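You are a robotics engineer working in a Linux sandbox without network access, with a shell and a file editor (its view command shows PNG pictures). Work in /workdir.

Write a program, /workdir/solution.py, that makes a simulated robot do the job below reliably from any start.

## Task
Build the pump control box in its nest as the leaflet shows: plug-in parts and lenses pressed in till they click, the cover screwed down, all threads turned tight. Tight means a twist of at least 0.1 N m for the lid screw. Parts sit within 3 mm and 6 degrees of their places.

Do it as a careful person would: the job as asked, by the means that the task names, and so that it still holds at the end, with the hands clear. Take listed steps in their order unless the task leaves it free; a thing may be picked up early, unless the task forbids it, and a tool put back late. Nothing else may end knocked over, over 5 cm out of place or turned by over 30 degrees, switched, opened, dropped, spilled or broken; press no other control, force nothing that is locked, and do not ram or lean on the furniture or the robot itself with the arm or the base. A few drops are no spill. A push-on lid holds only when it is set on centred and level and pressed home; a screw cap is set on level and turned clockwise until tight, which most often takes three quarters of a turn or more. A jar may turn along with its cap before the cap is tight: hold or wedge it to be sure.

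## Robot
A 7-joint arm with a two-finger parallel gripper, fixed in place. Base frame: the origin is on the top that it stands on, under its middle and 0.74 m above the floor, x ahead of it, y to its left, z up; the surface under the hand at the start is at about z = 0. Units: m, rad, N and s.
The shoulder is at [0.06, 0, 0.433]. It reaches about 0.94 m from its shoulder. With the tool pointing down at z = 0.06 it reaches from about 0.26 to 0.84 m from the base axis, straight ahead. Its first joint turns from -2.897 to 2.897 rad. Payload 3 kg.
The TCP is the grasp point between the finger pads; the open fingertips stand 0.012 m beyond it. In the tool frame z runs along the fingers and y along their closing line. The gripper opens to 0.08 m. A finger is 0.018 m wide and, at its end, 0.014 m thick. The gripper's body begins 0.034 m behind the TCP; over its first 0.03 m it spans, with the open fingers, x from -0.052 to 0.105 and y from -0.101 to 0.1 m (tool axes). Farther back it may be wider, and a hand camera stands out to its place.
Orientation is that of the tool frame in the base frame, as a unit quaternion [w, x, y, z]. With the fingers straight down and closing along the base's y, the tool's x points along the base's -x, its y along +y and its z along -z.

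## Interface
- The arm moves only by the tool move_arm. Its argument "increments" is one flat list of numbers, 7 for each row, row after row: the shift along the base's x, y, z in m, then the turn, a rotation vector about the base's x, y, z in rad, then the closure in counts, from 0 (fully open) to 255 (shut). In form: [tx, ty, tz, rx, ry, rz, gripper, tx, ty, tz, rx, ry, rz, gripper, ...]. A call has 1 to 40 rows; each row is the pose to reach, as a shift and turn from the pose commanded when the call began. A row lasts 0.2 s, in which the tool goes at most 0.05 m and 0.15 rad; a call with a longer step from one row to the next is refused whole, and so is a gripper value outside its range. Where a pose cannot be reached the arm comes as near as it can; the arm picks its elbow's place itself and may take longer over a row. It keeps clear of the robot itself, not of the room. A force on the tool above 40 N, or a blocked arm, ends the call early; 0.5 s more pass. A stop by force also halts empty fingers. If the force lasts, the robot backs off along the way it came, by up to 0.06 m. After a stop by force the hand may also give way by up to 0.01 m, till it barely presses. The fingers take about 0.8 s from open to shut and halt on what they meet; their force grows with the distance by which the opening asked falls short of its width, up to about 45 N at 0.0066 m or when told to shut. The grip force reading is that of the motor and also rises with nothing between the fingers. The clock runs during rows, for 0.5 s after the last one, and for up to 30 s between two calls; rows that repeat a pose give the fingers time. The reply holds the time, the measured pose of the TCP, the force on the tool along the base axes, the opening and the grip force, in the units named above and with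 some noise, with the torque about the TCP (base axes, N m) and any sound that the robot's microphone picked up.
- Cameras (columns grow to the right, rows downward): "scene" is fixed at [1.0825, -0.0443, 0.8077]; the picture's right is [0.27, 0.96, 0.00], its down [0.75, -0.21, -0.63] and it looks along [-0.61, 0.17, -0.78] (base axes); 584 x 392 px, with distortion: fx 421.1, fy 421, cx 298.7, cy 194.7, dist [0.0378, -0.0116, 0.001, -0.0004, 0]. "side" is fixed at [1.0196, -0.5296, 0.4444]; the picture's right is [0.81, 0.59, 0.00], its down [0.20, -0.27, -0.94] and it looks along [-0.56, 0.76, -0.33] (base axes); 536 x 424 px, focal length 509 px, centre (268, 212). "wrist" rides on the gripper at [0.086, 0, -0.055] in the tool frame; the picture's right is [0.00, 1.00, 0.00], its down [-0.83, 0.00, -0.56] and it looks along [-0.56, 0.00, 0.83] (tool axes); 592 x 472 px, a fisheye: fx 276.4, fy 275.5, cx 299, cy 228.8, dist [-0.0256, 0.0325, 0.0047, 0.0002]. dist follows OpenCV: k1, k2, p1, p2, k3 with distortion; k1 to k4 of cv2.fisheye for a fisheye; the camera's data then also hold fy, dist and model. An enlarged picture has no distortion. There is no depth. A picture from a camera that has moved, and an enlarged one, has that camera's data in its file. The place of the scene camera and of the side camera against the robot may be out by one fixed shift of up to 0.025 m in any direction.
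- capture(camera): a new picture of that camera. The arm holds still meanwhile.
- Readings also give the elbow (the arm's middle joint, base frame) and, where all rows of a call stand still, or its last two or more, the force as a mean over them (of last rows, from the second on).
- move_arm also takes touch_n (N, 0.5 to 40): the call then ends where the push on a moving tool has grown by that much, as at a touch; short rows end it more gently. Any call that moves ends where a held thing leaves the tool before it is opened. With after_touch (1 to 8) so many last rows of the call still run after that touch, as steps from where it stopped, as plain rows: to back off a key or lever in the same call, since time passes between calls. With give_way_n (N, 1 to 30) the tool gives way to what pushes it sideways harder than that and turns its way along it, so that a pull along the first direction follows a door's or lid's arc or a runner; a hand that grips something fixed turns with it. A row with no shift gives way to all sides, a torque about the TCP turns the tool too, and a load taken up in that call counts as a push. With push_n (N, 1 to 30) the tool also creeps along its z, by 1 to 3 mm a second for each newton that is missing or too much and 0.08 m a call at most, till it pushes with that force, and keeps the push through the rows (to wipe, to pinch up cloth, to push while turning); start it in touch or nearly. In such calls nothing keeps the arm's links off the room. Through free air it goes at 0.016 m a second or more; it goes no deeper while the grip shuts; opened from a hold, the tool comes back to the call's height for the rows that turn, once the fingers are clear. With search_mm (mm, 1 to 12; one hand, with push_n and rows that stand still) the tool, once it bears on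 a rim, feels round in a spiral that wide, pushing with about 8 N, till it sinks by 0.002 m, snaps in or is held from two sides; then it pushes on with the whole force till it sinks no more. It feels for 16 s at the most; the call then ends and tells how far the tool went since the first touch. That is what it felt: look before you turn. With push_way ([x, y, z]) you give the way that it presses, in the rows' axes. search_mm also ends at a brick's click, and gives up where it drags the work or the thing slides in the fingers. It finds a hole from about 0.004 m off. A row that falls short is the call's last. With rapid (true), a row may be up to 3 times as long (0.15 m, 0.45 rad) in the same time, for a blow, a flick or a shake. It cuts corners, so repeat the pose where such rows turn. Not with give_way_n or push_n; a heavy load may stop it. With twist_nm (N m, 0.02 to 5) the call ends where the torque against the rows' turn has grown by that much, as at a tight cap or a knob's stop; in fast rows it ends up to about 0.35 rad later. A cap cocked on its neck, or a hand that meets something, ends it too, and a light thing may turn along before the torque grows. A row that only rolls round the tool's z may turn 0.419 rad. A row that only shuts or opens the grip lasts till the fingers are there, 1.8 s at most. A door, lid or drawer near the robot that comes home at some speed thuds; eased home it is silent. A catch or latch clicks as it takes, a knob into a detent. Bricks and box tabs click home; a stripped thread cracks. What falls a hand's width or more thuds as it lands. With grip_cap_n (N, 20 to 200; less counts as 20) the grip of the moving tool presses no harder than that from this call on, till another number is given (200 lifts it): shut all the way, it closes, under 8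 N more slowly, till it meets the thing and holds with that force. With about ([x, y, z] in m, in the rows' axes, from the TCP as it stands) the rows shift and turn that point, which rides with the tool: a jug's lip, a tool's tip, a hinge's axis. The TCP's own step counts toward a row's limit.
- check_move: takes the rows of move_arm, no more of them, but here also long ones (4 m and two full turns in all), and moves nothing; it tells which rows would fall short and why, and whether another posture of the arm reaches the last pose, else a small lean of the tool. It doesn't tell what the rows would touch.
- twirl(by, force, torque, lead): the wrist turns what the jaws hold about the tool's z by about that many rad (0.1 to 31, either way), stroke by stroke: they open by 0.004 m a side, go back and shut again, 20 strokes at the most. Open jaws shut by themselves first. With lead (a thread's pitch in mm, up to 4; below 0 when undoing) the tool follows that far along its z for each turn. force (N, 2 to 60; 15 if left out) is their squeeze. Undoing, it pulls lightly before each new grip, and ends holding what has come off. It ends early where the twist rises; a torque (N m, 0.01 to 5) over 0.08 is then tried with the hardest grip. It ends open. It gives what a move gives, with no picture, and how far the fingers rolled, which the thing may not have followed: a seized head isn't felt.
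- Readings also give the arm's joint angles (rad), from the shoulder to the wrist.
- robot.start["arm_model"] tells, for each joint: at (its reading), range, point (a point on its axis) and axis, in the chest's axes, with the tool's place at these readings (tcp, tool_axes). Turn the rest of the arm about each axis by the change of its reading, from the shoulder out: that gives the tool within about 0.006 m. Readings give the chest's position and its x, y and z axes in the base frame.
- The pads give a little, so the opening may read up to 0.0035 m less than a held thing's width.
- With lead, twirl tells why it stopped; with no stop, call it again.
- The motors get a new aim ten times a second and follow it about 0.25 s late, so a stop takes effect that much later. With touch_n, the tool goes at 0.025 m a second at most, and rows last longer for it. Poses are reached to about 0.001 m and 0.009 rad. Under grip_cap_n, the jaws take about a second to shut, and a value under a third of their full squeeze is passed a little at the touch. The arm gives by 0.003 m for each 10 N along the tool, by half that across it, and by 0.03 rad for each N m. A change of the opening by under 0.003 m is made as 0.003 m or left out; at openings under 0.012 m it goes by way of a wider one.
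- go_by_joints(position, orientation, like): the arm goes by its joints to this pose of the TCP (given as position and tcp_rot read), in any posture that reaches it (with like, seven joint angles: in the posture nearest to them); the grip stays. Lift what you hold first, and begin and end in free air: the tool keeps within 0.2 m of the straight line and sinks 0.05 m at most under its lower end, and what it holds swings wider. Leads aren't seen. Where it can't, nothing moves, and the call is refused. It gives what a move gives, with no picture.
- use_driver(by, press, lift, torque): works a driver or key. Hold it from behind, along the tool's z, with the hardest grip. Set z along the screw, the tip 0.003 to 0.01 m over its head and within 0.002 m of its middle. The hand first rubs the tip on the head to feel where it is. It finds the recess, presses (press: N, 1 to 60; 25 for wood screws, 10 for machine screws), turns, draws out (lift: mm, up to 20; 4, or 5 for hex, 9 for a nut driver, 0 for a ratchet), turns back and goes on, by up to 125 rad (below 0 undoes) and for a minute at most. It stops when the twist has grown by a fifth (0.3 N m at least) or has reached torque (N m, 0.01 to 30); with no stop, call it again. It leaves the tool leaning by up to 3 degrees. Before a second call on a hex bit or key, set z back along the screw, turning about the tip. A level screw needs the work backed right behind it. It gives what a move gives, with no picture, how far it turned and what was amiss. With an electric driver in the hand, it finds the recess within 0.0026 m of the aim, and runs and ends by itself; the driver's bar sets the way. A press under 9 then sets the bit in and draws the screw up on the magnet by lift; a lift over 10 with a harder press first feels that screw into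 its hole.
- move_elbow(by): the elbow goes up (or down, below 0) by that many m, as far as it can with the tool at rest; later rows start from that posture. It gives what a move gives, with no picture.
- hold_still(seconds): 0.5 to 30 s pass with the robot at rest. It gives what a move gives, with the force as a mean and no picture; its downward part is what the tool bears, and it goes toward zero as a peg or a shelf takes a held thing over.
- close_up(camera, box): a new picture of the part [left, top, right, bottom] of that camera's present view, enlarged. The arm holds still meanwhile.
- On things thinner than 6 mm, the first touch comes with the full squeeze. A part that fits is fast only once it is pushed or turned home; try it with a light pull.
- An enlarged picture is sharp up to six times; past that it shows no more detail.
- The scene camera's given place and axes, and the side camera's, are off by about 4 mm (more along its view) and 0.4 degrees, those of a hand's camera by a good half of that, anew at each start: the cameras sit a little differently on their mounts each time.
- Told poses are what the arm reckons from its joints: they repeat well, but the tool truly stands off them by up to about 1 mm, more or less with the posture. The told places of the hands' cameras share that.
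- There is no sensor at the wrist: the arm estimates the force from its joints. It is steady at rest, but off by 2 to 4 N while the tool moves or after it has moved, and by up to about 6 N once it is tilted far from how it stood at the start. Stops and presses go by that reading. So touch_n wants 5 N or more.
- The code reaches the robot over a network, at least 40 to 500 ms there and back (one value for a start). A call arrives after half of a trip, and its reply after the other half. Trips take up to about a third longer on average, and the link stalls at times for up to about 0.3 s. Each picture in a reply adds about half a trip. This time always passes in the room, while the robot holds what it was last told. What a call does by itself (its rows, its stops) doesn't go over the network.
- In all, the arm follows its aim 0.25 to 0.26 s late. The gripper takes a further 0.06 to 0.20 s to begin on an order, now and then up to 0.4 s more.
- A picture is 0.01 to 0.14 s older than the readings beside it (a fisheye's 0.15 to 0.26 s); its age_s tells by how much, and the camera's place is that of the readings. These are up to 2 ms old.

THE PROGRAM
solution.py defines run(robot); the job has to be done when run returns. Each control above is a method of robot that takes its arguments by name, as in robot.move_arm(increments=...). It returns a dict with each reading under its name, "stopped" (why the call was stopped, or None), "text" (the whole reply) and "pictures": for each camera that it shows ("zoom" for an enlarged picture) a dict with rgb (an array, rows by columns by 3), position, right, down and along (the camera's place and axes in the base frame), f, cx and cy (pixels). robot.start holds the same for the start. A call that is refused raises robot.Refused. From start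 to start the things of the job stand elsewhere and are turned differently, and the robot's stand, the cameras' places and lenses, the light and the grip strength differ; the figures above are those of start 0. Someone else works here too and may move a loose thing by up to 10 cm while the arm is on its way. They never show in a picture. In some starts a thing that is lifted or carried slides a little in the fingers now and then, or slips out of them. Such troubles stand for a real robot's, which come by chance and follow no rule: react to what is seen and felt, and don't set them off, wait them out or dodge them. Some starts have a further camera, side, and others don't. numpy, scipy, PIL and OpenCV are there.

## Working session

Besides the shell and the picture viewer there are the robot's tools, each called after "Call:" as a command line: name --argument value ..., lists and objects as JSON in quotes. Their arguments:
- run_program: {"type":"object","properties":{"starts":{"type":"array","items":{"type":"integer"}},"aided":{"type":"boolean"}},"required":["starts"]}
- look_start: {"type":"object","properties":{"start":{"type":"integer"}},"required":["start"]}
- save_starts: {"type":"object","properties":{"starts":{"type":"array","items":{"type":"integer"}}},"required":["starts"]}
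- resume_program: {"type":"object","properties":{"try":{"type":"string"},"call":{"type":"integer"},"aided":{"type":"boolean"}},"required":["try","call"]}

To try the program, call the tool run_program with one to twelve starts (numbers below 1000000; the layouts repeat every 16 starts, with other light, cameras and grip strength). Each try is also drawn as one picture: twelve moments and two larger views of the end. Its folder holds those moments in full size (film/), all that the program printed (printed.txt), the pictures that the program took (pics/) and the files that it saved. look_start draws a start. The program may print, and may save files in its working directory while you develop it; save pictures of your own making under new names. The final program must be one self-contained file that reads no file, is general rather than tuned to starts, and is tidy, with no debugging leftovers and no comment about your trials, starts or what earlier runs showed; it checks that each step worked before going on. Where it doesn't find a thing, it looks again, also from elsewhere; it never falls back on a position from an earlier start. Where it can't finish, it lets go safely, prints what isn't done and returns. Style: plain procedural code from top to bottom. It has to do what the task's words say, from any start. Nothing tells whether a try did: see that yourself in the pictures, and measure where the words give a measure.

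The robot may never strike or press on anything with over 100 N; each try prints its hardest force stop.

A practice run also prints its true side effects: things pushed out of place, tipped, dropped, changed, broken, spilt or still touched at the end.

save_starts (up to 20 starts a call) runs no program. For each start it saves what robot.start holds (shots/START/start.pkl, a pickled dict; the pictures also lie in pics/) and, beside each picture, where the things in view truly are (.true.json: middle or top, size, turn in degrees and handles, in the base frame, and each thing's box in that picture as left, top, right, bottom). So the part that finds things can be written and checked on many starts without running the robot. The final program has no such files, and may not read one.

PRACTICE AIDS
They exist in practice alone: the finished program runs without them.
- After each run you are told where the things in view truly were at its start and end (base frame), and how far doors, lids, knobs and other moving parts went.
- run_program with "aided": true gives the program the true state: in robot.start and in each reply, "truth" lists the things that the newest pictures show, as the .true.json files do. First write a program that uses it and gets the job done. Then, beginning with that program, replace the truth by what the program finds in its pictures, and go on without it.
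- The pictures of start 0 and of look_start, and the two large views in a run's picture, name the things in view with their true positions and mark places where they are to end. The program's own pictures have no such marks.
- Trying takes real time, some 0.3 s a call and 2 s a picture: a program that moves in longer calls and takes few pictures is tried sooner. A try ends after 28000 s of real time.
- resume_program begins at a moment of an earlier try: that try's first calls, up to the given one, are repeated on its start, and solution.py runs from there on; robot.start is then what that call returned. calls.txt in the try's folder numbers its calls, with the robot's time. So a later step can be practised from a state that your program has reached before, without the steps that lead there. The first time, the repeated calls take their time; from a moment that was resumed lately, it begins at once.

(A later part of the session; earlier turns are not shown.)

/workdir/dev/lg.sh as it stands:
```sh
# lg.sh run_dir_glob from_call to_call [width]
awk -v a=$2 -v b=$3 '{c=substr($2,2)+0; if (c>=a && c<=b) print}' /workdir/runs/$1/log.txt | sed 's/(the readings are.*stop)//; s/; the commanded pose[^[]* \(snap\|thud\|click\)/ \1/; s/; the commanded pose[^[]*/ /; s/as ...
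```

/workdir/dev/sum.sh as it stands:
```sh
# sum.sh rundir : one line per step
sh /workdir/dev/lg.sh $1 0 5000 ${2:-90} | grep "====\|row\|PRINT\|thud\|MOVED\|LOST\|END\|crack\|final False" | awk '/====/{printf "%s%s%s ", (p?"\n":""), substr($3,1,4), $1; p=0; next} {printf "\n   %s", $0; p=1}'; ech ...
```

Call:
run_program --starts '[34,35,36,38,39,40,41,42,43,44,46,47]'

```text
start 34: the program ran to its end; ended at 699 s after 210 calls; force stops 0; side effects: none; picture: runs/038_start34/film.png
truly, at the start (base frame, m): cable grommet middle [0.401, 0.135, 0.009], turned -35.0 degrees; cable grommet middle [0.255, 0.172, 0.009], turned 11.0 degrees; cable grommet middle [0.191, 0.127, 0.009], turned -12.0 degrees; control board middle [0.232, 0.275, 0.014], turned 0.0 degrees; control box cover middle [0.008, 0.404, 0.029], turned 12.0 degrees; mains plug middle [0.611, 0.164, 0.013], turned -24.0 degrees; motor plug middle [0.668, 0.192, 0.013], turned 26.0 degrees; sensor plug middle [0.628, 0.05, 0.013], turned -16.0 degrees; fuse carrier middle [0.684, 0.123, 0.012], turned 16.0 degrees; fuse carrier middle [0.844, 0.099, 0.012], turned 18.0 degrees; motor relay middle [0.607, 0.252, 0.018], turned -11.0 degrees; program module middle [0.614, 0.124, 0.016], turned 9.0 degrees; plug-in capacitor middle [0.76, 0.23, 0.022], turned -16.0 degrees; green lamp lens middle [0.625, 0.3, 0.014], turned 0.0 degrees; red lamp lens middle [0.67, 0.3, 0.014], turned 0.0 degrees; lid screw middle [0.715, 0.3, 0.016], turned 0.0 degrees
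truly, at the end (base frame, m): cable grommet middle [0.404, 0.191, 0.023], turned 0.0 degrees; cable grommet middle [0.449, 0.19, 0.023], turned 0.0 degrees; cable grommet middle [0.495, 0.191, 0.023], turned 180.0 degrees; control board middle [0.45, 0.273, 0.034], turned 0.0 degrees; control box cover middle [0.008, 0.404, 0.029], turned 12.0 degrees; mains plug middle [0.611, 0.164, 0.013], turned -24.0 degrees; motor plug middle [0.668, 0.192, 0.013], turned 26.0 degrees; sensor plug middle [0.628, 0.05, 0.013], turned -16.0 degrees; fuse carrier middle [0.684, 0.123, 0.012], turned 16.0 degrees; fuse carrier middle [0.844, 0.099, 0.012], turned 18.0 degrees; motor relay middle [0.652, 0.267, 0.009], turned -90.0 degrees; program module middle [0.614, 0.124, 0.016], turned 9.0 degrees; plug-in capacitor middle [0.76, 0.23, 0.022], turned -16.0 degrees; green lamp lens middle [0.625, 0.3, 0.014], turned 0.0 degrees; red lamp lens middle [0.67, 0.3, 0.014], turned 0.0 degrees; lid screw middle [0.715, 0.3, 0.016], turned 0.0 degrees
real 1386 it | c183 relay: there is no room to take it | c186 relay: there is no room to take it | c189 relay: there is no room to take it | c192 relay: there is no room to take it | c195 relay: there is no room to take it | c198 relay: there is no room to take it | c201 relay: there is no room to take it | c204 relay: there is no room to take it | c207 relay: there is no room to take it | c210 relay: there is no room to take it | c210 Stopped: the relay cannot be built in. Not built in: relay, capacitor,

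start 35: the program ran to its end; ended at 1235 s after 728 calls; force stops 0; side effects: none; picture: runs/038_start35/film.png
truly, at the start (base frame, m): cable grommet middle [0.331, 0.12, 0.009], turned -1.0 degrees; cable grommet middle [0.262, 0.087, 0.009], turned -30.0 degrees; cable grommet middle [0.222, 0.139, 0.009], turned -12.0 degrees; control board middle [0.212, 0.284, 0.014], turned -11.0 degrees; control box cover middle [-0.023, 0.39, 0.029], turned 24.0 degrees; mains plug middle [0.648, 0.156, 0.013], turned -4.0 degrees; motor plug middle [0.624, 0.107, 0.013], turned -19.0 degrees; sensor plug middle [0.751, 0.213, 0.013], turned 6.0 degrees; fuse carrier middle [0.724, 0.13, 0.012], turned -35.0 degrees; fuse carrier middle [0.851, 0.092, 0.012], turned 39.0 degrees; motor relay middle [0.628, 0.258, 0.018], turned -24.0 degrees; program module middle [0.699, 0.247, 0.016], turned 33.0 degrees; plug-in capacitor middle [0.782, 0.128, 0.022], turned -25.0 degrees; green lamp lens middle [0.625, 0.3, 0.014], turned 0.0 degrees; red lamp lens middle [0.67, 0.3, 0.014], turned 0.0 degrees; lid screw middle [0.715, 0.3, 0.016], turned 0.0 degrees
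truly, at the end (base frame, m): cable grommet middle [0.404, 0.19, 0.023], turned 0.0 degrees; cable grommet middle [0.45, 0.19, 0.023], turned 0.0 degrees; cable grommet middle [0.495, 0.19, 0.023], turned 180.0 degrees; control board middle [0.45, 0.273, 0.034], turned 0.0 degrees; control box cover middle [0.449, 0.265, 0.061], turned 0.0 degrees; mains plug middle [0.404, 0.233, 0.035], turned 0.0 degrees; motor plug middle [0.449, 0.233, 0.035], turned 0.0 degrees; sensor plug middle [0.496, 0.232, 0.035], turned 0.0 degrees; fuse carrier middle [0.496, 0.268, 0.034], turned 0.0 degrees; fuse carrier middle [0.404, 0.269, 0.034], turned 0.0 degrees; motor relay middle [0.496, 0.306, 0.04], turned 0.0 degrees; program module middle [0.45, 0.309, 0.038], turned 0.0 degrees; plug-in capacitor middle [0.404, 0.305, 0.044], turned -79.0 degrees; green lamp lens middle [0.423, 0.217, 0.078], turned 2.0 degrees; red lamp lens middle [0.475, 0.216, 0.078], turned 0.0 degrees; lid screw middle [0.364, 0.265, 0.066], turned 6.0 degrees
real 1595 c224 capacitor: stopped in row 6: the held thing left the tool; the command | c728 The box is built.

start 36: the program ran to its end; ended at 666 s after 192 calls; force stops 0; side effects: none; picture: runs/038_start36/film.png
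truly, at the start (base frame, m): cable grommet middle [0.383, 0.137, 0.009], turned -7.0 degrees; cable grommet middle [0.233, 0.204, 0.009], turned 1.0 degrees; cable grommet middle [0.171, 0.149, 0.009], turned -26.0 degrees; control board middle [0.213, 0.302, 0.014], turned 0.0 degrees; control box cover middle [-0.033, 0.328, 0.029], turned -39.0 degrees; mains plug middle [0.607, 0.259, 0.013], turned 16.0 degrees; motor plug middle [0.573, 0.069, 0.013], turned -8.0 degrees; sensor plug middle [0.752, 0.187, 0.013], turned -44.0 degrees; fuse carrier middle [0.681, 0.197, 0.012], turned -10.0 degrees; fuse carrier middle [0.825, 0.125, 0.012], turned -4.0 degrees; motor relay middle [0.657, 0.346, 0.018], turned -21.0 degrees; program module middle [0.727, 0.328, 0.016], turned -6.0 degrees; plug-in capacitor middle [0.657, 0.119, 0.022], turned -16.0 degrees; green lamp lens middle [0.625, 0.3, 0.014], turned 0.0 degrees; red lamp lens middle [0.67, 0.3, 0.014], turned 0.0 degrees; lid screw middle [0.715, 0.3, 0.016], turned 0.0 degrees
truly, at the end (base frame, m): cable grommet middle [0.405, 0.192, 0.037], turned -6.0 degrees; cable grommet middle [0.233, 0.204, 0.009], turned 1.0 degrees; cable grommet middle [0.171, 0.149, 0.009], turned -26.0 degrees; control board middle [0.213, 0.302, 0.014], turned 0.0 degrees; control box cover middle [-0.033, 0.328, 0.029], turned -39.0 degrees; mains plug middle [0.607, 0.259, 0.013], turned 16.0 degrees; motor plug middle [0.573, 0.069, 0.013], turned -8.0 degrees; sensor plug middle [0.752, 0.187, 0.013], turned -44.0 degrees; fuse carrier middle [0.681, 0.197, 0.012], turned -10.0 degrees; fuse carrier middle [0.825, 0.125, 0.012], turned -4.0 degrees; motor relay middle [0.657, 0.346, 0.018], turned -21.0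 degrees; program module middle [0.727, 0.328, 0.016], turned -6.0 degrees; plug-in capacitor middle [0.657, 0.119, 0.022], turned -16.0 degrees; green lamp lens middle [0.625, 0.3, 0.014], turned 0.0 degrees; red lamp lens middle [0.67, 0.3, 0.014], turned 0.0 degrees; lid screw middle [0.715, 0.3, 0.016], turned 0.0 degrees
real 1039 c84 grommet: it is not in its seat | c192 Stopped: nowhere to be seen: grommet. Not built in: grommet, grommet,

start 38: the program ran to its end; ended at 976 s after 431 calls; force stops 1, the hardest at 47 N; side effects: none; picture: runs/038_start38/film.png
truly, at the start (base frame, m): cable grommet middle [0.336, 0.089, 0.009], turned 22.0 degrees; cable grommet middle [0.247, 0.167, 0.009], turned -6.0 degrees; cable grommet middle [0.17, 0.181, 0.009], turned 17.0 degrees; control board middle [0.209, 0.278, 0.014], turned 8.0 degrees; control box cover middle [-0.031, 0.375, 0.029], turned 18.0 degrees; mains plug middle [0.529, 0.07, 0.013], turned 38.0 degrees; motor plug middle [0.674, 0.083, 0.013], turned 29.0 degrees; sensor plug middle [0.75, 0.098, 0.013], turned 24.0 degrees; fuse carrier middle [0.832, 0.102, 0.012], turned -35.0 degrees; fuse carrier middle [0.827, 0.149, 0.012], turned -15.0 degrees; motor relay middle [0.622, 0.225, 0.018], turned 3.0 degrees; program module middle [0.699, 0.359, 0.016], turned 34.0 degrees; plug-in capacitor middle [0.629, 0.127, 0.022], turned 0.0 degrees; green lamp lens middle [0.625, 0.3, 0.014], turned -3.0 degrees; red lamp lens middle [0.67, 0.3, 0.014], turned 0.0 degrees; lid screw middle [0.715, 0.3, 0.016], turned 0.0 degrees
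truly, at the end (base frame, m): cable grommet middle [0.405, 0.19, 0.023], turned 0.0 degrees; cable grommet middle [0.451, 0.19, 0.023], turned 0.0 degrees; cable grommet middle [0.497, 0.19, 0.023], turned 0.0 degrees; control board middle [0.449, 0.271, 0.042], turned 2.0 degrees; control box cover middle [-0.031, 0.375, 0.029], turned 18.0 degrees; mains plug middle [0.529, 0.07, 0.013], turned 38.0 degrees; motor plug middle [0.674, 0.083, 0.013], turned 29.0 degrees; sensor plug middle [0.75, 0.098, 0.013], turned 24.0 degrees; fuse carrier middle [0.607, 0.117, 0.014], turned -164.0 degrees; fuse carrier middle [0.495, 0.268, 0.042], turned 2.0 degrees; motor relay middle [0.493, 0.306, 0.049], turned 3.0 degrees; program module middle [0.447, 0.307, 0.046], turned -178.0 degrees; plug-in capacitor middle [0.401, 0.301, 0.052], turned 31.0 degrees; green lamp lens middle [0.625, 0.3, 0.014], turned -3.0 degrees; red lamp lens middle [0.67, 0.3, 0.014], turned 0.0 degrees; lid screw middle [0.715, 0.3, 0.016], turned 0.0 degrees
real 1251 fuse: the fingers have not found it | c360 fuse: the fingers have not found it | c368 fuse: the fingers have not found it | c377 fuse: the fingers have not found it | c385 fuse: the fingers have not found it | c394 fuse: the fingers have not found it | c402 fuse: the fingers have not found it | c411 fuse: the fingers have not found it | c420 fuse: the fingers have not found it | c429 fuse: the fingers have not found it | c429 Stopped: the fuse cannot be built in. Not built in: fuse, sensor plug,

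start 39: the program ran to its end; ended at 1266 s after 709 calls; force stops 0; side effects: none; picture: runs/038_start39/film.png
truly, at the start (base frame, m): cable grommet middle [0.335, 0.146, 0.009], turned -10.0 degrees; cable grommet middle [0.318, 0.102, 0.009], turned 12.0 degrees; cable grommet middle [0.228, 0.086, 0.009], turned 21.0 degrees; control board middle [0.214, 0.299, 0.014], turned 2.0 degrees; control box cover middle [-0.01, 0.375, 0.029], turned -21.0 degrees; mains plug middle [0.604, 0.132, 0.013], turned 14.0 degrees; motor plug middle [0.673, 0.167, 0.013], turned -10.0 degrees; sensor plug middle [0.751, 0.143, 0.013], turned -2.0 degrees; fuse carrier middle [0.824, 0.158, 0.012], turned -21.0 degrees; fuse carrier middle [0.74, 0.173, 0.012], turned 11.0 degrees; motor relay middle [0.544, 0.112, 0.018], turned 24.0 degrees; program module middle [0.684, 0.24, 0.016], turned -19.0 degrees; plug-in capacitor middle [0.781, 0.247, 0.022], turned -32.0 degrees; green lamp lens middle [0.625, 0.3, 0.014], turned 0.0 degrees; red lamp lens middle [0.67, 0.3, 0.014], turned 0.0 degrees; lid screw middle [0.715, 0.3, 0.016], turned 0.0 degrees
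truly, at the end (base frame, m): cable grommet middle [0.404, 0.19, 0.023], turned 0.0 degrees; cable grommet middle [0.45, 0.19, 0.023], turned 0.0 degrees; cable grommet middle [0.496, 0.19, 0.023], turned 0.0 degrees; control board middle [0.45, 0.273, 0.034], turned 0.0 degrees; control box cover middle [0.45, 0.265, 0.061], turned 0.0 degrees; mains plug middle [0.404, 0.233, 0.035], turned 0.0 degrees; motor plug middle [0.45, 0.233, 0.035], turned 0.0 degrees; sensor plug middle [0.496, 0.233, 0.035], turned 0.0 degrees; fuse carrier middle [0.496, 0.269, 0.034], turned 0.0 degrees; fuse carrier middle [0.404, 0.269, 0.034], turned -180.0 degrees; motor relay middle [0.496, 0.307, 0.04], turned 0.0 degrees; program module middle [0.45, 0.309, 0.038], turned 0.0 degrees; plug-in capacitor middle [0.404, 0.305, 0.044], turned 171.0 degrees; green lamp lens middle [0.424, 0.217, 0.078], turned 1.0 degrees; red lamp lens middle [0.476, 0.217, 0.078], turned 1.0 degrees; lid screw middle [0.364, 0.265, 0.066], turned 6.0 degrees
real 1736 c190 capacitor: stopped in row 6: the held thing left the tool; the command | c200 capacitor: stopped in row 12: the force on the tool changed by as much | c207 capacitor: the fingers have not found it | c709 The box is built.

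start 40: the program ran to its end; ended at 883 s after 437 calls; force stops 1, the hardest at 40 N; side effects: none; picture: runs/038_start40/film.png
truly, at the start (base frame, m): cable grommet middle [0.293, -0.174, 0.009], turned -65.0 degrees; cable grommet middle [0.248, -0.069, 0.009], turned -49.0 degrees; cable grommet middle [0.255, 0.043, 0.009], turned -3.0 degrees; control board middle [0.364, 0.073, 0.014], turned -52.0 degrees; control box cover middle [0.261, 0.265, 0.029], turned -41.0 degrees; mains plug middle [0.506, -0.338, 0.013], turned -34.0 degrees; motor plug middle [0.551, -0.365, 0.013], turned -30.0 degrees; sensor plug middle [0.734, -0.363, 0.013], turned -23.0 degrees; fuse carrier middle [0.628, -0.459, 0.012], turned -88.0 degrees; fuse carrier middle [0.718, -0.414, 0.012], turned -9.0 degrees; motor relay middle [0.478, -0.293, 0.018], turned -43.0 degrees; program module middle [0.647, -0.303, 0.016], turned -25.0 degrees; plug-in capacitor middle [0.711, -0.204, 0.022], turned -32.0 degrees; green lamp lens middle [0.654, -0.23, 0.014], turned -45.0 degrees; red lamp lens middle [0.686, -0.262, 0.014], turned -45.0 degrees; lid screw middle [0.718, -0.293, 0.016], turned -45.0 degrees
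truly, at the end (base frame, m): 
solution.py:1012: RuntimeWarning: invalid value encountered in arccos
  if grip.askew or np.arccos(min(-grip.hold[2, 2], 1)) > thing.form.lean:
real 1057 c135 board: stopped in row 5: the held thing left the tool; the commanded p | c146 board: the fingers have not found it | c160 board: stopped in row 4: the held thing left the tool; the commanded p | c304 fuse: stopped in row 6: the held thing left the tool; the commanded po | c436 Stopped: the fuse cannot be built in. Not built in: fuse, sensor plug,

start 41: the program ran to its end; ended at 758 s after 420 calls; force stops 8, the hardest at 68 N; side effects: none; picture: runs/038_start41/film.png
truly, at the start (base frame, m): cable grommet middle [0.268, 0.185, 0.009], turned -31.0 degrees; cable grommet middle [0.327, 0.115, 0.009], turned -20.0 degrees; cable grommet middle [0.213, 0.103, 0.009], turned -8.0 degrees; control board middle [0.201, 0.287, 0.014], turned -12.0 degrees; control box cover middle [-0.012, 0.269, 0.029], turned 7.0 degrees; mains plug middle [0.647, 0.182, 0.013], turned -17.0 degrees; motor plug middle [0.586, 0.055, 0.013], turned -30.0 degrees; sensor plug middle [0.74, 0.264, 0.013], turned -3.0 degrees; fuse carrier middle [0.721, 0.134, 0.012], turned -24.0 degrees; fuse carrier middle [0.845, 0.185, 0.012], turned 18.0 degrees; motor relay middle [0.622, 0.231, 0.018], turned 7.0 degrees; program module middle [0.742, 0.232, 0.016], turned 1.0 degrees; plug-in capacitor middle [0.789, 0.357, 0.022], turned 6.0 degrees; green lamp lens middle [0.625, 0.3, 0.014], turned 0.0 degrees; red lamp lens middle [0.67, 0.3, 0.014], turned 0.0 degrees; lid screw middle [0.715, 0.3, 0.016], turned 0.0 degrees
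truly, at the end (base frame, m): cable grommet middle [0.45, 0.191, 0.023], turned 0.0 degrees; cable grommet middle [0.404, 0.191, 0.023], turned 0.0 degrees; cable grommet middle [0.496, 0.191, 0.023], turned 0.0 degrees; control board middle [0.45, 0.274, 0.034], turned 0.0 degrees; control box cover middle [-0.015, 0.292, 0.029], turned 8.0 degrees; mains plug middle [0.404, 0.234, 0.035], turned 1.0 degrees; motor plug middle [0.45, 0.234, 0.035], turned 1.0 degrees; sensor plug middle [0.496, 0.234, 0.035], turned 0.0 degrees; fuse carrier middle [0.496, 0.27, 0.034], turned 1.0 degrees; fuse carrier middle [0.404, 0.27, 0.035], turned -179.0 degrees; motor relay middle [0.496, 0.308, 0.04], turned 0.0 degrees; program module middle [0.45, 0.31, 0.039], turned 0.0 degrees; plug-in capacitor middle [0.404, 0.306, 0.044], turned 35.0 degrees; green lamp lens middle [0.625, 0.3, 0.014], turned 0.0 degrees; red lamp lens middle [0.67, 0.3, 0.014], turned 0.0 degrees; lid screw middle [0.715, 0.3, 0.016], turned 0.0 degrees
real 981  the tool passed its limit at 40 | c407 cover: stopped in row 11: the force on the tool passed its limit at 50 | c410 cover: stopped in row 11: the force on the tool changed by as much as  | c413 cover: stopped in row 11: the force on the tool changed by as much as  | c416 cover: stopped in row 11: the force on the tool changed by as much as  | c419 cover: stopped in row 11: the force on the tool passed its limit at 40 | c419 Stopped: the cover cannot be built in. Not built in: cover, screw, scr

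start 42: the program ran to its end; ended at 1337 s after 681 calls; force stops 0; side effects: none; picture: runs/038_start42/film.png
truly, at the start (base frame, m): cable grommet middle [0.337, 0.103, 0.009], turned 12.0 degrees; cable grommet middle [0.208, 0.143, 0.009], turned -31.0 degrees; cable grommet middle [0.194, 0.09, 0.009], turned 24.0 degrees; control board middle [0.212, 0.276, 0.014], turned 8.0 degrees; control box cover middle [-0.038, 0.345, 0.029], turned 11.0 degrees; mains plug middle [0.517, 0.142, 0.013], turned 12.0 degrees; motor plug middle [0.584, 0.067, 0.013], turned 26.0 degrees; sensor plug middle [0.636, 0.12, 0.013], turned 31.0 degrees; fuse carrier middle [0.739, 0.101, 0.012], turned -38.0 degrees; fuse carrier middle [0.87, 0.184, 0.012], turned -24.0 degrees; motor relay middle [0.61, 0.234, 0.018], turned -26.0 degrees; program module middle [0.684, 0.149, 0.016], turned 19.0 degrees; plug-in capacitor middle [0.793, 0.352, 0.022], turned -8.0 degrees; green lamp lens middle [0.625, 0.3, 0.014], turned 0.0 degrees; red lamp lens middle [0.67, 0.3, 0.014], turned 0.0 degrees; lid screw middle [0.715, 0.3, 0.016], turned 0.0 degrees
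truly, at the end (base frame, m): cable grommet middle [0.405, 0.19, 0.023], turned 0.0 degrees; cable grommet middle [0.451, 0.191, 0.023], turned 0.0 degrees; cable grommet middle [0.497, 0.19, 0.023], turned 0.0 degrees; control board middle [0.45, 0.273, 0.034], turned 0.0 degrees; control box cover middle [0.45, 0.265, 0.061], turned 0.0 degrees; mains plug middle [0.405, 0.233, 0.035], turned 0.0 degrees; motor plug middle [0.451, 0.233, 0.035], turned 0.0 degrees; sensor plug middle [0.496, 0.233, 0.035], turned 0.0 degrees; fuse carrier middle [0.496, 0.269, 0.034], turned 0.0 degrees; fuse carrier middle [0.404, 0.269, 0.035], turned -180.0 degrees; motor relay middle [0.496, 0.307, 0.04], turned 0.0 degrees; program module middle [0.45, 0.309, 0.038], turned 1.0 degrees; plug-in capacitor middle [0.404, 0.305, 0.044], turned -22.0 degrees; green lamp lens middle [0.425, 0.217, 0.078], turned 1.0 degrees; red lamp lens middle [0.477, 0.217, 0.078], turned 4.0 degrees; lid screw middle [0.364, 0.265, 0.066], turned 5.0 degrees
real 1737 c681 The box is built.

start 43: the program ran to its end; ended at 1114 s after 668 calls; force stops 0; side effects: none; picture: runs/038_start43/film.png
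truly, at the start (base frame, m): cable grommet middle [0.281, 0.125, 0.009], turned -25.0 degrees; cable grommet middle [0.237, 0.062, 0.009], turned -19.0 degrees; cable grommet middle [0.18, 0.093, 0.009], turned -25.0 degrees; control board middle [0.222, 0.303, 0.014], turned -1.0 degrees; control box cover middle [-0.008, 0.364, 0.029], turned 18.0 degrees; mains plug middle [0.606, 0.155, 0.013], turned -20.0 degrees; motor plug middle [0.636, 0.258, 0.013], turned 20.0 degrees; sensor plug middle [0.712, 0.139, 0.013], turned -22.0 degrees; fuse carrier middle [0.72, 0.232, 0.012], turned 20.0 degrees; fuse carrier middle [0.804, 0.193, 0.012], turned -23.0 degrees; motor relay middle [0.569, 0.114, 0.018], turned -22.0 degrees; program module middle [0.671, 0.178, 0.016], turned -15.0 degrees; plug-in capacitor middle [0.729, 0.346, 0.022], turned 35.0 degrees; green lamp lens middle [0.625, 0.3, 0.014], turned 0.0 degrees; red lamp lens middle [0.67, 0.3, 0.014], turned 0.0 degrees; lid screw middle [0.715, 0.3, 0.016], turned 0.0 degrees
truly, at the end (base frame, m): cable grommet middle [0.404, 0.19, 0.023], turned 0.0 degrees; cable grommet middle [0.45, 0.19, 0.023], turned 0.0 degrees; cable grommet middle [0.496, 0.19, 0.023], turned 0.0 degrees; control board middle [0.45, 0.273, 0.034], turned 0.0 degrees; control box cover middle [0.45, 0.265, 0.061], turned 0.0 degrees; mains plug middle [0.404, 0.233, 0.035], turned 0.0 degrees; motor plug middle [0.45, 0.233, 0.035], turned 0.0 degrees; sensor plug middle [0.496, 0.232, 0.035], turned 0.0 degrees; fuse carrier middle [0.496, 0.268, 0.035], turned 0.0 degrees; fuse carrier middle [0.404, 0.269, 0.035], turned -1.0 degrees; motor relay middle [0.496, 0.306, 0.04], turned 0.0 degrees; program module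 middle [0.45, 0.309, 0.038], turned 0.0 degrees; plug-in capacitor middle [0.404, 0.305, 0.044], turned 56.0 degrees; green lamp lens middle [0.424, 0.217, 0.078], turned 0.0 degrees; red lamp lens middle [0.476, 0.217, 0.078], turned 1.0 degrees; lid screw middle [0.364, 0.265, 0.066], turned 3.0 degrees
real 1515 c668 The box is built.

start 44: the program ran to its end; ended at 1188 s after 679 calls; force stops 0; side effects: none; picture: runs/038_start44/film.png
truly, at the start (base frame, m): cable grommet middle [0.351, 0.127, 0.009], turned -4.0 degrees; cable grommet middle [0.234, 0.156, 0.009], turned 20.0 degrees; cable grommet middle [0.274, 0.081, 0.009], turned 10.0 degrees; control board middle [0.212, 0.284, 0.014], turned -9.0 degrees; control box cover middle [-0.009, 0.318, 0.029], turned 12.0 degrees; mains plug middle [0.565, 0.071, 0.013], turned 17.0 degrees; motor plug middle [0.616, 0.056, 0.013], turned 0.0 degrees; sensor plug middle [0.709, 0.215, 0.013], turned -27.0 degrees; fuse carrier middle [0.714, 0.068, 0.012], turned -19.0 degrees; fuse carrier middle [0.864, 0.174, 0.012], turned -7.0 degrees; motor relay middle [0.626, 0.144, 0.018], turned 31.0 degrees; program module middle [0.613, 0.235, 0.016], turned -15.0 degrees; plug-in capacitor middle [0.757, 0.12, 0.022], turned -24.0 degrees; green lamp lens middle [0.625, 0.3, 0.014], turned 0.0 degrees; red lamp lens middle [0.671, 0.3, 0.014], turned 1.0 degrees; lid screw middle [0.715, 0.3, 0.016], turned 0.0 degrees
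truly, at the end (base frame, m): cable grommet middle [0.403, 0.19, 0.023], turned 0.0 degrees; cable grommet middle [0.495, 0.19, 0.023], turned -180.0 degrees; cable grommet middle [0.449, 0.19, 0.023], turned 0.0 degrees; control board middle [0.449, 0.272, 0.034], turned 0.0 degrees; control box cover middle [0.449, 0.265, 0.061], turned 0.0 degrees; mains plug middle [0.403, 0.232, 0.035], turned 0.0 degrees; motor plug middle [0.45, 0.232, 0.035], turned 0.0 degrees; sensor plug middle [0.496, 0.233, 0.035], turned 0.0 degrees; fuse carrier middle [0.495, 0.269, 0.034], turned 0.0 degrees; fuse carrier middle [0.403, 0.268, 0.034], turned -180.0 degrees; motor relay middle [0.495, 0.307, 0.04], turned 0.0 degrees; program module middle [0.449, 0.308, 0.038], turned 0.0 degrees; plug-in capacitor middle [0.403, 0.304, 0.044], turned 8.0 degrees; green lamp lens middle [0.423, 0.217, 0.078], turned -1.0 degrees; red lamp lens middle [0.475, 0.217, 0.078], turned 1.0 degrees; lid screw middle [0.364, 0.265, 0.066], turned -1.0 degrees
real 1581 c379 cover: stopped in row 6: the held thing left the tool; the commanded p | c679 The box is built.

start 46: the program ran to its end; ended at 1616 s after 817 calls; force stops 0; side effects: none; picture: runs/038_start46/film.png
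truly, at the start (base frame, m): cable grommet middle [0.24, -0.146, 0.009], turned -32.0 degrees; cable grommet middle [0.217, 0.048, 0.009], turned -56.0 degrees; cable grommet middle [0.357, 0.094, 0.009], turned -13.0 degrees; control board middle [0.245, 0.14, 0.014], turned -43.0 degrees; control box cover middle [0.137, 0.33, 0.029], turned -60.0 degrees; mains plug middle [0.489, -0.251, 0.013], turned -34.0 degrees; motor plug middle [0.554, -0.179, 0.013], turned -54.0 degrees; sensor plug middle [0.481, -0.311, 0.013], turned -55.0 degrees; fuse carrier middle [0.664, -0.3, 0.012], turned -76.0 degrees; fuse carrier middle [0.711, -0.419, 0.012], turned -35.0 degrees; motor relay middle [0.377, -0.211, 0.018], turned -65.0 degrees; program module middle [0.539, -0.215, 0.016], turned -20.0 degrees; plug-in capacitor middle [0.535, -0.343, 0.022], turned -42.0 degrees; green lamp lens middle [0.583, -0.159, 0.014], turned -45.0 degrees; red lamp lens middle [0.615, -0.191, 0.014], turned -45.0 degrees; lid screw middle [0.647, -0.222, 0.016], turned -45.0 degrees
truly, at the end (base frame, m): cable grommet middle [0.349, -0.08, 0.023], turned -45.0 degrees; cable grommet middle [0.415, -0.145, 0.023], turned -45.0 degrees; cable grommet middle [0.382, -0.113, 0.023], turned -45.0 degrees; control board middle [0.44, -0.054, 0.034], turned -45.0 degrees; control box cover middle [0.435, -0.06, 0.061], turned -45.0 degrees; mains plug middle [0.379, -0.05, 0.035], turned -45.0 degrees; motor plug middle [0.412, -0.083, 0.035], turned -45.0 degrees; sensor plug middle [0.444, -0.115, 0.035], turned -45.0 degrees; fuse carrier middle [0.47, -0.09, 0.034], turned 135.0 degrees; fuse carrier middle [0.405, -0.025, 0.034], turned -45.0 degrees; motor relay middle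 [0.497, -0.063, 0.04], turned -45.0 degrees; program module middle [0.466, -0.029, 0.038], turned -45.0 degrees; plug-in capacitor middle [0.431, 0.001, 0.044], turned -4.0 degrees; green lamp lens middle [0.382, -0.075, 0.078], turned -45.0 degrees; red lamp lens middle [0.419, -0.112, 0.078], turned -43.0 degrees; lid screw middle [0.374, 0.001, 0.066], turned -48.0 degrees
real 2143 c289 fuse: it does not go in | c419 cover: stopped in row 12: the force on the tool changed by as much as  | c699 screw: stopped in row 6: the force on the tool changed by as much as w | c817 The box is built.

start 47: the program ran to its end; ended at 1259 s after 680 calls; force stops 0; side effects: none; picture: runs/038_start47/film.png
truly, at the start (base frame, m): cable grommet middle [0.281, -0.086, 0.009], turned -33.0 degrees; cable grommet middle [0.23, -0.057, 0.009], turned -58.0 degrees; cable grommet middle [0.227, 0.022, 0.009], turned -45.0 degrees; control board middle [0.338, 0.077, 0.014], turned -36.0 degrees; control box cover middle [0.231, 0.266, 0.029], turned -50.0 degrees; mains plug middle [0.404, -0.299, 0.013], turned -48.0 degrees; motor plug middle [0.451, -0.371, 0.013], turned -50.0 degrees; sensor plug middle [0.637, -0.36, 0.013], turned -52.0 degrees; fuse carrier middle [0.667, -0.504, 0.012], turned -72.0 degrees; fuse carrier middle [0.606, -0.462, 0.012], turned -40.0 degrees; motor relay middle [0.606, -0.272, 0.018], turned -43.0 degrees; program module middle [0.768, -0.241, 0.016], turned -9.0 degrees; plug-in capacitor middle [0.713, -0.368, 0.022], turned -41.0 degrees; green lamp lens middle [0.654, -0.23, 0.014], turned -45.0 degrees; red lamp lens middle [0.686, -0.262, 0.014], turned -45.0 degrees; lid screw middle [0.718,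 -0.293, 0.016], turned -45.0 degrees
truly, at the end (base frame, m): cable grommet middle [0.42, -0.151, 0.023], turned -45.0 degrees; cable grommet middle [0.453, -0.184, 0.023], turned -45.0 degrees; cable grommet middle [0.485, -0.216, 0.023], turned -45.0 degrees; control board middle [0.511, -0.125, 0.034], turned -45.0 degrees; control box cover middle [0.505, -0.131, 0.061], turned -45.0 degrees; mains plug middle [0.45, -0.121, 0.035], turned -45.0 degrees; motor plug middle [0.483, -0.154, 0.035], turned -45.0 degrees; sensor plug middle [0.515, -0.186, 0.035], turned -45.0 degrees; fuse carrier middle [0.475, -0.096, 0.035], turned -44.0 degrees; fuse carrier middle [0.541, -0.161, 0.035], turned -45.0 degrees; motor relay middle [0.567, -0.134, 0.04], turned -45.0 degrees; program module middle [0.536, -0.1, 0.038], turned -45.0 degrees; plug-in capacitor middle [0.501, -0.07, 0.045], turned -17.0 degrees; green lamp lens middle [0.453, -0.147, 0.078], turned -43.0 degrees; red lamp lens middle [0.49, -0.183, 0.078], turned -45.0 degrees; lid screw middle [0.445, -0.07, 0.066], turned -42.0 degrees
real 1702 c680 The box is built.
```

```bash
cd /workdir; for s in 34 36 38 40 41; do echo "#### $s"; sh dev/sum.sh 038_start$s 110 | awk '!seen[substr($0,10)]++' | head -22; done
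```

```text
#### 34
gromc59 gromc79 gromc103 boarc129 relac168 
   c175 >> row 5: the held thing left the tool [606.4 251.4 77.7] gap 0.0 [ 1.4 -0.1 0.1]
   c175 PRINT relay: row 5: the held thing left the tool 
   c180 PRINT relay: there is no room to take it
   c195 scan v194 relay[634 266 8 90] P1; MOVED sensor plug[821 326 0 90] (4.2s)
   c210 PRINT Stopped: the relay cannot be built in. Not built in: relay, capacitor, module, fuse, fuse, sensor p
   c211 END real 1386
#### 36
gromc57 
   c60 scan v59 MOVED grommet[321 128 0 175] (1.8s)
   c68 >> row 7: the held thing left the tool [402.9 190.5 87.3] gap 0.0 [-0.7 -1.4 0.3]
   c84 PRINT grommet: it is not in its seat
   c192 PRINT Stopped: nowhere to be seen: grommet. Not built in: grommet, grommet, grommet, board, relay, capaci
   c193 END real 1039
#### 38
gromc57 gromc78 gromc103 
   c103 grip grommet at [170.3 180.7 0. 16.5] yaw 17 pitch 45 w 11 d 8 open 23 final False short 0 
   c107 grip grommet at [171.2 180.8 0. 16.6] yaw 17 pitch 45 w 11 d 8 open 23 final False short 0 
   c115 >> row 7: TOUCH [441.7 68.3 18.6] gap 10.6 [1. 0.2 2.3]
boarc139 relac176 
   c190 >> row 9: it sank and bears again, or is held from two sides [495.9 305.1 65.8] gap 16.5 [ 1.7 -1. 1.6]
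capac211 moduc234 
   c254 PRINT module: it does not go in
fusec279 
   c279 grip fuse at [828.5 147.5 0. 164.9] yaw 75 pitch -20 w 28 d 14 open 40 final False short 0 (2.0s)
   c282 grip fuse at [827.9 149.9 0. 166.1] yaw 76 pitch -20 w 28 d 14 open 40 final False short 0 (2.2s)
   c289 >> row 7: TOUCH [600.5 113.4 21.6] gap 27.4 [ 0.8 -0.3 2. ]
   c336 PRINT fuse: it does not go in
   c338 >> row 5: LIMIT at 47 N [440.5 258.3 83.4] gap 9.2 [ 0.2 -1.4 -0.1]
   c338 PRINT fuse: row 5: LIMIT at 47 N 
   c348 scan v347 MOVED fuse[ 611 117 0 -168] (0.3s)
   c351 PRINT fuse: the fingers have not found it
   c408 scan v407 MOVED fuse[ 608 117 0 -163] (0.3s)
   c429 PRINT Stopped: the fuse cannot be built in. Not built in: fuse, sensor plug, motor plug, mains plug, cove
   c432 END real 1251
#### 40
gromc57 
   c81 >> row 1: LIMIT at 40 N [ 420.2 -150.6 31.9] gap 18.9 [1.2 1.2 0.2]
gromc84 gromc105 boarc128 
   c135 >> row 5: the held thing left the tool [360. 70.9 74.3] gap 0.0 [0.9 2.3 0.6]
   c135 PRINT board: row 5: the held thing left the tool 
   c146 PRINT board: the fingers have not found it
   c152 scan v151 MOVED board[417 139 0 -46] (1.5s)
   c160 >> row 4: the held thing left the tool [417.5 126. 119.8] gap 0.0 [1. 1.1 0.1]
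   c160 PRINT board: row 4: the held thing left the tool 
relac196 capac219 moduc242 fusec263 fusec284 
   c284 grip fuse at [ 718.9 -415.8 0. 169.2] yaw -11 pitch -10 w 10 d 14 open 22 final False short 0 (4.4s)
   c287 grip fuse at [ 719.4 -414.4 0. 170.5] yaw -9 pitch -10 w 10 d 14 open 22 final False short 0 (4.6s)
   c304 >> row 6: the held thing left the tool [ 493.3 -220.6 92.4] gap 0.0 [ 1.3 -1.5 0.9]
   c304 PRINT fuse: row 6: the held thing left the tool 
   c309 grip fuse at [ 562.7 -300.2 24. 176.2] yaw -4 pitch 34 w 10 d 22 open 22 final False short 0 (2.1s)
   c312 grip fuse at [ 562.5 -299.9 24. 177.4] yaw 87 pitch 0 w 28 d 22 open 40 final False short 0 (2.2s)
   c315 grip fuse at [ 562.9 -298.8 24. 178.1] yaw 88 pitch 0 w 28 d 22 open 40 final False short 0 (2.0s)
   c323 >> row 7: TOUCH [ 448.3 -285.4 13.8] gap 27.5 [-0.1 0.6 1.1]
   c326 grip fuse at [ 448.2 -285.4 24. -126.4] yaw 54 pitch 0 w 10 d 22 open 22 final False short 0 (4.0s)
   c329 grip fuse at [ 448.3 -285.6 24. -126.9] yaw 53 pitch 0 w 10 d 22 open 22 final False short 0 (3.8s)
   c339 grip fuse at [ 448.5 -285.8 24. 143.5] yaw -36 pitch 0 w 10 d 22 open 22 final False short 0 (3.0s)
   c342 grip fuse at [ 447.7 -286.2 24. 143.2] yaw -37 pitch 0 w 10 d 22 open 22 final False short 0 (3.5s)
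#### 41

   c42 scan v41 MOVED board[199 286 0 -11]; grommet[267 184 0 149]; grommet[212 102 0 172]; grommet[326 115 0 160
gromc56 gromc83 gromc104 
   c109 scan v108 LOST grommet (2.6s)
   c113 grip grommet at [161.1 99.8 0. 170.6] yaw -9 pitch 45 w 11 d 5 open 23 final False short 0 
   c118 scan v117 MOVED grommet[162 103 0 171] (0.2s)
   c118 grip grommet at [161.6 103. 0. 170.7] yaw -9 pitch 45 w 11 d 5 open 23 final False short 0 
   c126 >> row 7: TOUCH [442.5 70.5 22.6] gap 10.5 [1.4 2.2 1.1]
boarc152 relac181 capac202 
   c202 grip capacitor at [787.7 358.5 0. 3.4] yaw 15 pitch -20 w 28 d 14 open 40 final False short 0 
   c205 grip capacitor at [788.8 358.3 0. 4.2] yaw 15 pitch -20 w 28 d 14 open 40 final False short 0 
   c212 >> row 7: TOUCH [599.6 117.8 40.3] gap 26.7 [1.6 0.9 1.7]
   c263 >> row 9: it sank and bears again, or is held from two sides [450.1 311.3 58.9] gap 7.1 [-0.3 0.6 -1.1]
fusec271 fusec296 sensc320 motoc342 mainc364 covec383 
   c385 >> row 10: TOUCH [ -8.5 250.8 73.3] gap 40.3 [-1.8 1.8 2. ]
   c385 PRINT cover: row 10: TOUCH 
   c388 >> row 10: LIMIT at 40 N [ -8.8 251.1 73.5] gap 40.3 [-1.5 1.7 -0.2]
   c388 PRINT cover: row 10: LIMIT at 40 N 
   c392 >> row 7: LIMIT at 40 N [-11.1 268.6 63.2] gap 40.3 [-0.6 2.4 0. ]
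   c392 PRINT cover: row 7: LIMIT at 40 N 
   c395 >> row 11: LIMIT at 47 N [-12.6 283.1 72.2] gap 40.3 [0. 3.3 0.5]
   c395 PRINT cover: row 11: LIMIT at 47 N 
```

```bash
cd /workdir; for s in 35 39 42 43 44 46 47; do echo "#### $s"; sh dev/sum.sh 038_start$s 110 | grep -v "it sank\|^[a-z ]*c[0-9]* $\|final False\|TOUCH" | grep "^   " | head -14; done
```

```text
#### 35
   c36 scan v35 relay[627 258 0 156]; MOVED grommet[ 750 210 0 -178] (6.5s)
   c72 scan v71 LOST grommet; sensor plug[750 213 0 4] (4.4s)
   c224 >> row 6: the held thing left the tool [780.3 127.9 95.9] gap 0.0 [-0.7 1. 2. ]
   c224 PRINT capacitor: row 6: the held thing left the tool 
   c245 scan v244 MOVED capacitor[ 564 67 0 -117] (0.5s)
   c728 PRINT The box is built.
   c729 END real 1595
#### 39
   c102 scan v101 MOVED grommet[312 108 0 18] (0.9s)
   c190 >> row 6: the held thing left the tool [772.2 250.5 95.8] gap 0.0 [ 3.1 -1.3 -1.8]
   c190 PRINT capacitor: row 6: the held thing left the tool 
   c207 PRINT capacitor: the fingers have not found it
   c241 scan v240 MOVED capacitor[564 71 0 -85] (0.2s)
   c709 PRINT The box is built.
   c710 END real 1736
#### 42
   c121 scan v120 MOVED grommet[399 113 0 -26] (0.2s)
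   c681 PRINT The box is built.
   c682 END real 1737
#### 43
   c244 scan v243 MOVED fuse[805 193 0 -23] (0.2s)
   c668 PRINT The box is built.
   c669 END real 1515
#### 44
   c379 >> row 6: the held thing left the tool [-16.9 357.9 111.6] gap 0.0 [ 0.5 -1.5 1. ]
   c379 PRINT cover: row 6: the held thing left the tool 
   c679 PRINT The box is built.
   c680 END real 1581
#### 46
   c23 scan v22 MOVED cover[138 328 0 -59] (1.2s)
   c46 scan v45 MOVED grommet[218 47 0 124]; grommet[357 94 0 168] (3.9s)
   c70 scan v69 MOVED motor plug[ 553 -180 0 126]; sensor plug[ 480 -312 0 126] (1.4s)
   c273 scan v272 MOVED fuse[ 665 -303 0 104] (0.1s)
   c289 PRINT fuse: it does not go in
   c817 PRINT The box is built.
   c818 END real 2143
#### 47
   c680 PRINT The box is built.
   c681 END real 1702
```

```bash
cd /workdir; for s in 34 35 36 38 39 40 41 42 43 44 46 47; do echo $s $(stat -c %y runs/038_start$s/v000.png | cut -c12-19) $(stat -c %y runs/038_start$s/log.txt | cut -c12-19) $(tail -1 runs/038_start$s/log.txt); done; nproc; free -g | head -2; ls runs/038_start34/pics | wc -l; du -sh runs
```

```text
34 04:56:21 05:19:27 699 c211 END real 1386
35 04:56:29 05:23:04 1235 c729 END real 1595
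36 04:56:15 05:13:34 666 c193 END real 1039
38 04:55:56 05:16:47 976 c432 END real 1251
39 04:56:29 05:25:25 1266 c710 END real 1736
40 04:56:26 05:14:03 882 c438 END real 1057
41 04:56:10 05:12:32 758 c421 END real 981
42 04:55:56 05:24:53 1337 c682 END real 1737
43 04:56:08 05:21:23 1114 c669 END real 1515
44 04:56:14 05:22:34 1188 c680 END real 1581
46 04:55:54 05:31:37 1616 c818 END real 2143
47 04:55:56 05:24:18 1258 c681 END real 1702
2
               total        used        free      shared  buff/cache   available
Mem:               3           0           3           0           0           3
86
3.3G	runs
```

```bash
cd /workdir; sh dev/lg.sh 038_start38 139 345 130
```

```text
c139 see_in_seat v138 0.81 [ 0.2 -0. 0.5 -0. -0. -0. ] 
c139 ==== board real 362
c139 grip board at [209. 277.5 0. 7.6] yaw 8 pitch 0 w 20 d 14 open 32 
c142 grip board at [208.9 277.6 0. 7.6] yaw 8 pitch 0 w 20 d 14 open 32 
c146 take gap 19.6 
c150 check_grip v149 kept 0.87 slid 0.89 [-0.3 -0.2 0. ] [ 0. 0. -0.]
c150 fit line_up base v149 0.90/0.32 [ 0.1 -0.1 0. 0. 0. 0.1]
c159 press 6 [450.9 268.8 46.2] F [-0.8 -0.5 7.6] 
c162 bear 14 3 [450.9 268.9 46.2] F [-2.8 -0.3 13.5]
c163 feel_in proud 0.1 
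c167 see_in_seat v166 0.83 [ 1.1 -0.1 -0.5 0. -0.2 -0.1] 
c173 press 6 [451.1 268.7 60.5] F [-0.7 -2.2 7.4] 
c174 bear 14 1 [451.1 268.7 60.4] F [-2.4 -3.6 13. ]
c176 tips 0.3 
c176 ==== relay real 433
c176 grip relay at [623.8 224.6 0. 3.2] yaw 3 pitch 0 w 17 d 14 open 29 
c179 grip relay at [623.2 224.6 0. 3.1] yaw 3 pitch 0 w 17 d 14 open 29 
c183 take gap 16.5 (1.5s)
c186 check_grip v185 kept 0.71 slid 0.75 [ 0.4 -0. 0. ] [ 0. 0. -0.]
c186 fit line_up board v185 0.86/0.65 [ 1. -0.1 0. 0. 0. 0. ]
c189 press 6 [499.3 307. 64.8] F [-0.7 0.7 6.1] 
c190 >> row 9: it sank and bears again, or is held from two sides [495.9 305.1 65.8] gap 16.5 [ 1.7 -1. 1.6]
c190 press 9 [495.9 305.1 65.8] F [ 1.7 -1. 1.6] 
c193 >> None snap [496.6 305.1 59. ] gap 16.5 [-0.1 0. 13. ]
c195 bear 32 5 [496.6 305. 59. ] F [ 1.4 1.5 13.9]
c197 feel_in proud 3.2 
c201 see_in_seat v200 0.80 [-0.7 -1.3 -0.1 0.2 -0.1 0.1] 
c206 press 6 [499.4 307.1 71.4] F [ 0.9 -0.4 6.9] 
c208 bear 32 2 [499.4 307.1 71. ] F [ 0.2 -0.6 13.7]
c211 tips 0.6 
c211 ==== capacitor real 507
c211 grip capacitor at [630.8 125.5 0. 25. ] yaw -30 pitch 0 w 28 d 14 open 40 
c215 grip capacitor at [630.7 125.7 0. 31.2] yaw -30 pitch 0 w 28 d 14 open 40 
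c219 take gap 26.9 
c222 check_grip v221 kept 0.61 slid 0.71 [-0. 0. -0.1] [-0. 0. -0.]
c222 fit line_up board v221 0.72/0.64 [-1. -0.6 0. 0. 0. 0. ]
c226 press 6 [405. 303.8 64. ] F [1. 0.3 5.8] 
c228 >> None snap [404.8 304.1 62.9] gap 26.9 [-2.3 -1.5 22.8]
c230 bear 32 4 [404.8 304.1 62.9] F [-0.5 0.4 14.4]
c232 feel_in proud 0.0 
c234 ==== module real 550
c234 grip module at [700.7 357.9 0. 34. ] yaw 34 pitch -34 w 8 d 5 open 20 
c237 grip module at [702. 359.6 0. 34.2] yaw 34 pitch -28 w 8 d 5 open 20 
c241 take gap 7.0 (1.8s)
c246 check_grip v245 kept 0.79 slid 0.89 [-0.1 0.3 0. ] [0. 0. 0.]
c246 fit line_up board v245 0.88/0.51 [-0. -0.8 0. 0. 0. -0.1]
c249 press 6 [457.7 307.4 67.6] F [ 0.3 -2.4 7.9] 
c252 bear 32 3 [458.2 307.9 67.4] F [-4.7 -5.9 32.2]
c254 PRINT module: it does not go in
c260 grip module at [601.6 114.3 0. 146.7] yaw 147 pitch 0 w 8 d 14 open 20 
c263 grip module at [603.7 112.9 0. 147.4] yaw 147 pitch 0 w 8 d 14 open 20 
c267 take gap 7.3 
c270 check_grip v269 kept 0.88 slid 0.89 [-0.2 0.3 -0. ] [-0. 0. -0.]
c270 fit line_up board v269 0.83/0.85 [0.3 0.7 0. 0. 0. 0. ]
c273 press 6 [452.2 308.5 57.5] F [ 1.7 -2.3 4.4] 
c275 >> None snap [452. 308.8 52.5] gap 7.3 [-2.8 -0.6 13.5]
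c275 bear 32 2 [452. 308.8 52.5] F [-2.8 -0.6 13.5]
c277 feel_in proud 0.1 
c279 ==== fuse real 642
c279 grip fuse at [828.5 147.5 0. 164.9] yaw 75 pitch -20 w 28 d 14 open 40 final False short 0 (2.0s)
c282 grip fuse at [827.9 149.9 0. 166.1] yaw 76 pitch -20 w 28 d 14 open 40 final False short 0 (2.2s)
c286 take gap 27.4 (4.8s)
c289 >> row 7: TOUCH [600.5 113.4 21.6] gap 27.4 [ 0.8 -0.3 2. ]
c292 grip fuse at [601.7 114.6 0. 146.9] yaw 147 pitch 0 w 10 d 10 open 22 
c295 grip fuse at [600.6 113.2 0. 146.7] yaw 147 pitch 0 w 10 d 10 open 22 
c299 take gap 9.5 
c302 check_grip v301 kept 0.75 slid 0.79 [-0.5 0.4 -0. ] [-0. 0. -0.]
c302 fit line_up board v301 0.90/0.59 [-0.1 0.1 0. 0. 0. 0.1]
c308 press 6 [498.2 268.8 54.2] F [-0.1 -1.6 5.4] 
c310 >> None snap [497.4 268.8 48.2] gap 9.2 [ 0.1 -1.7 9.2]
c312 bear 32 4 [497.4 268.9 48.2] F [-1.8 -3. 14.4]
c314 feel_in proud -0.3 
c316 ==== fuse real 726
c316 grip fuse at [833. 102.2 0. 145.6] yaw 146 pitch 28 w 10 d 7 open 17 (7.6s)
c320 grip fuse at [833. 102.2 0. 145.6] yaw 146 pitch 28 w 10 d 7 open 17 (6.7s)
c324 take gap 9.2 (14.8s)
c329 check_grip v328 kept 0.63 slid 0.82 [ 1.1 0. -4.4] [-0. -8.4 0. ]
c329 fit line_up board v328 0.82/0.43 [0.8 0.4 0. 0. 0. 0. ]
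c332 press 6 [419.5 268.3 51.5] F [ 1. -0.9 4.3] 
c335 bear 32 3 [420. 268.5 49.6] F [-5.4 -3. 31.7]
c336 PRINT fuse: it does not go in
c338 >> row 5: LIMIT at 47 N [440.5 258.3 83.4] gap 9.2 [ 0.2 -1.4 -0.1]
c338 PRINT fuse: row 5: LIMIT at 47 N 
c344 grip fuse at [601.7 115.5 0. 11.7] yaw 102 pitch 34 w 28 d 7 open 36 (10.6s)
```

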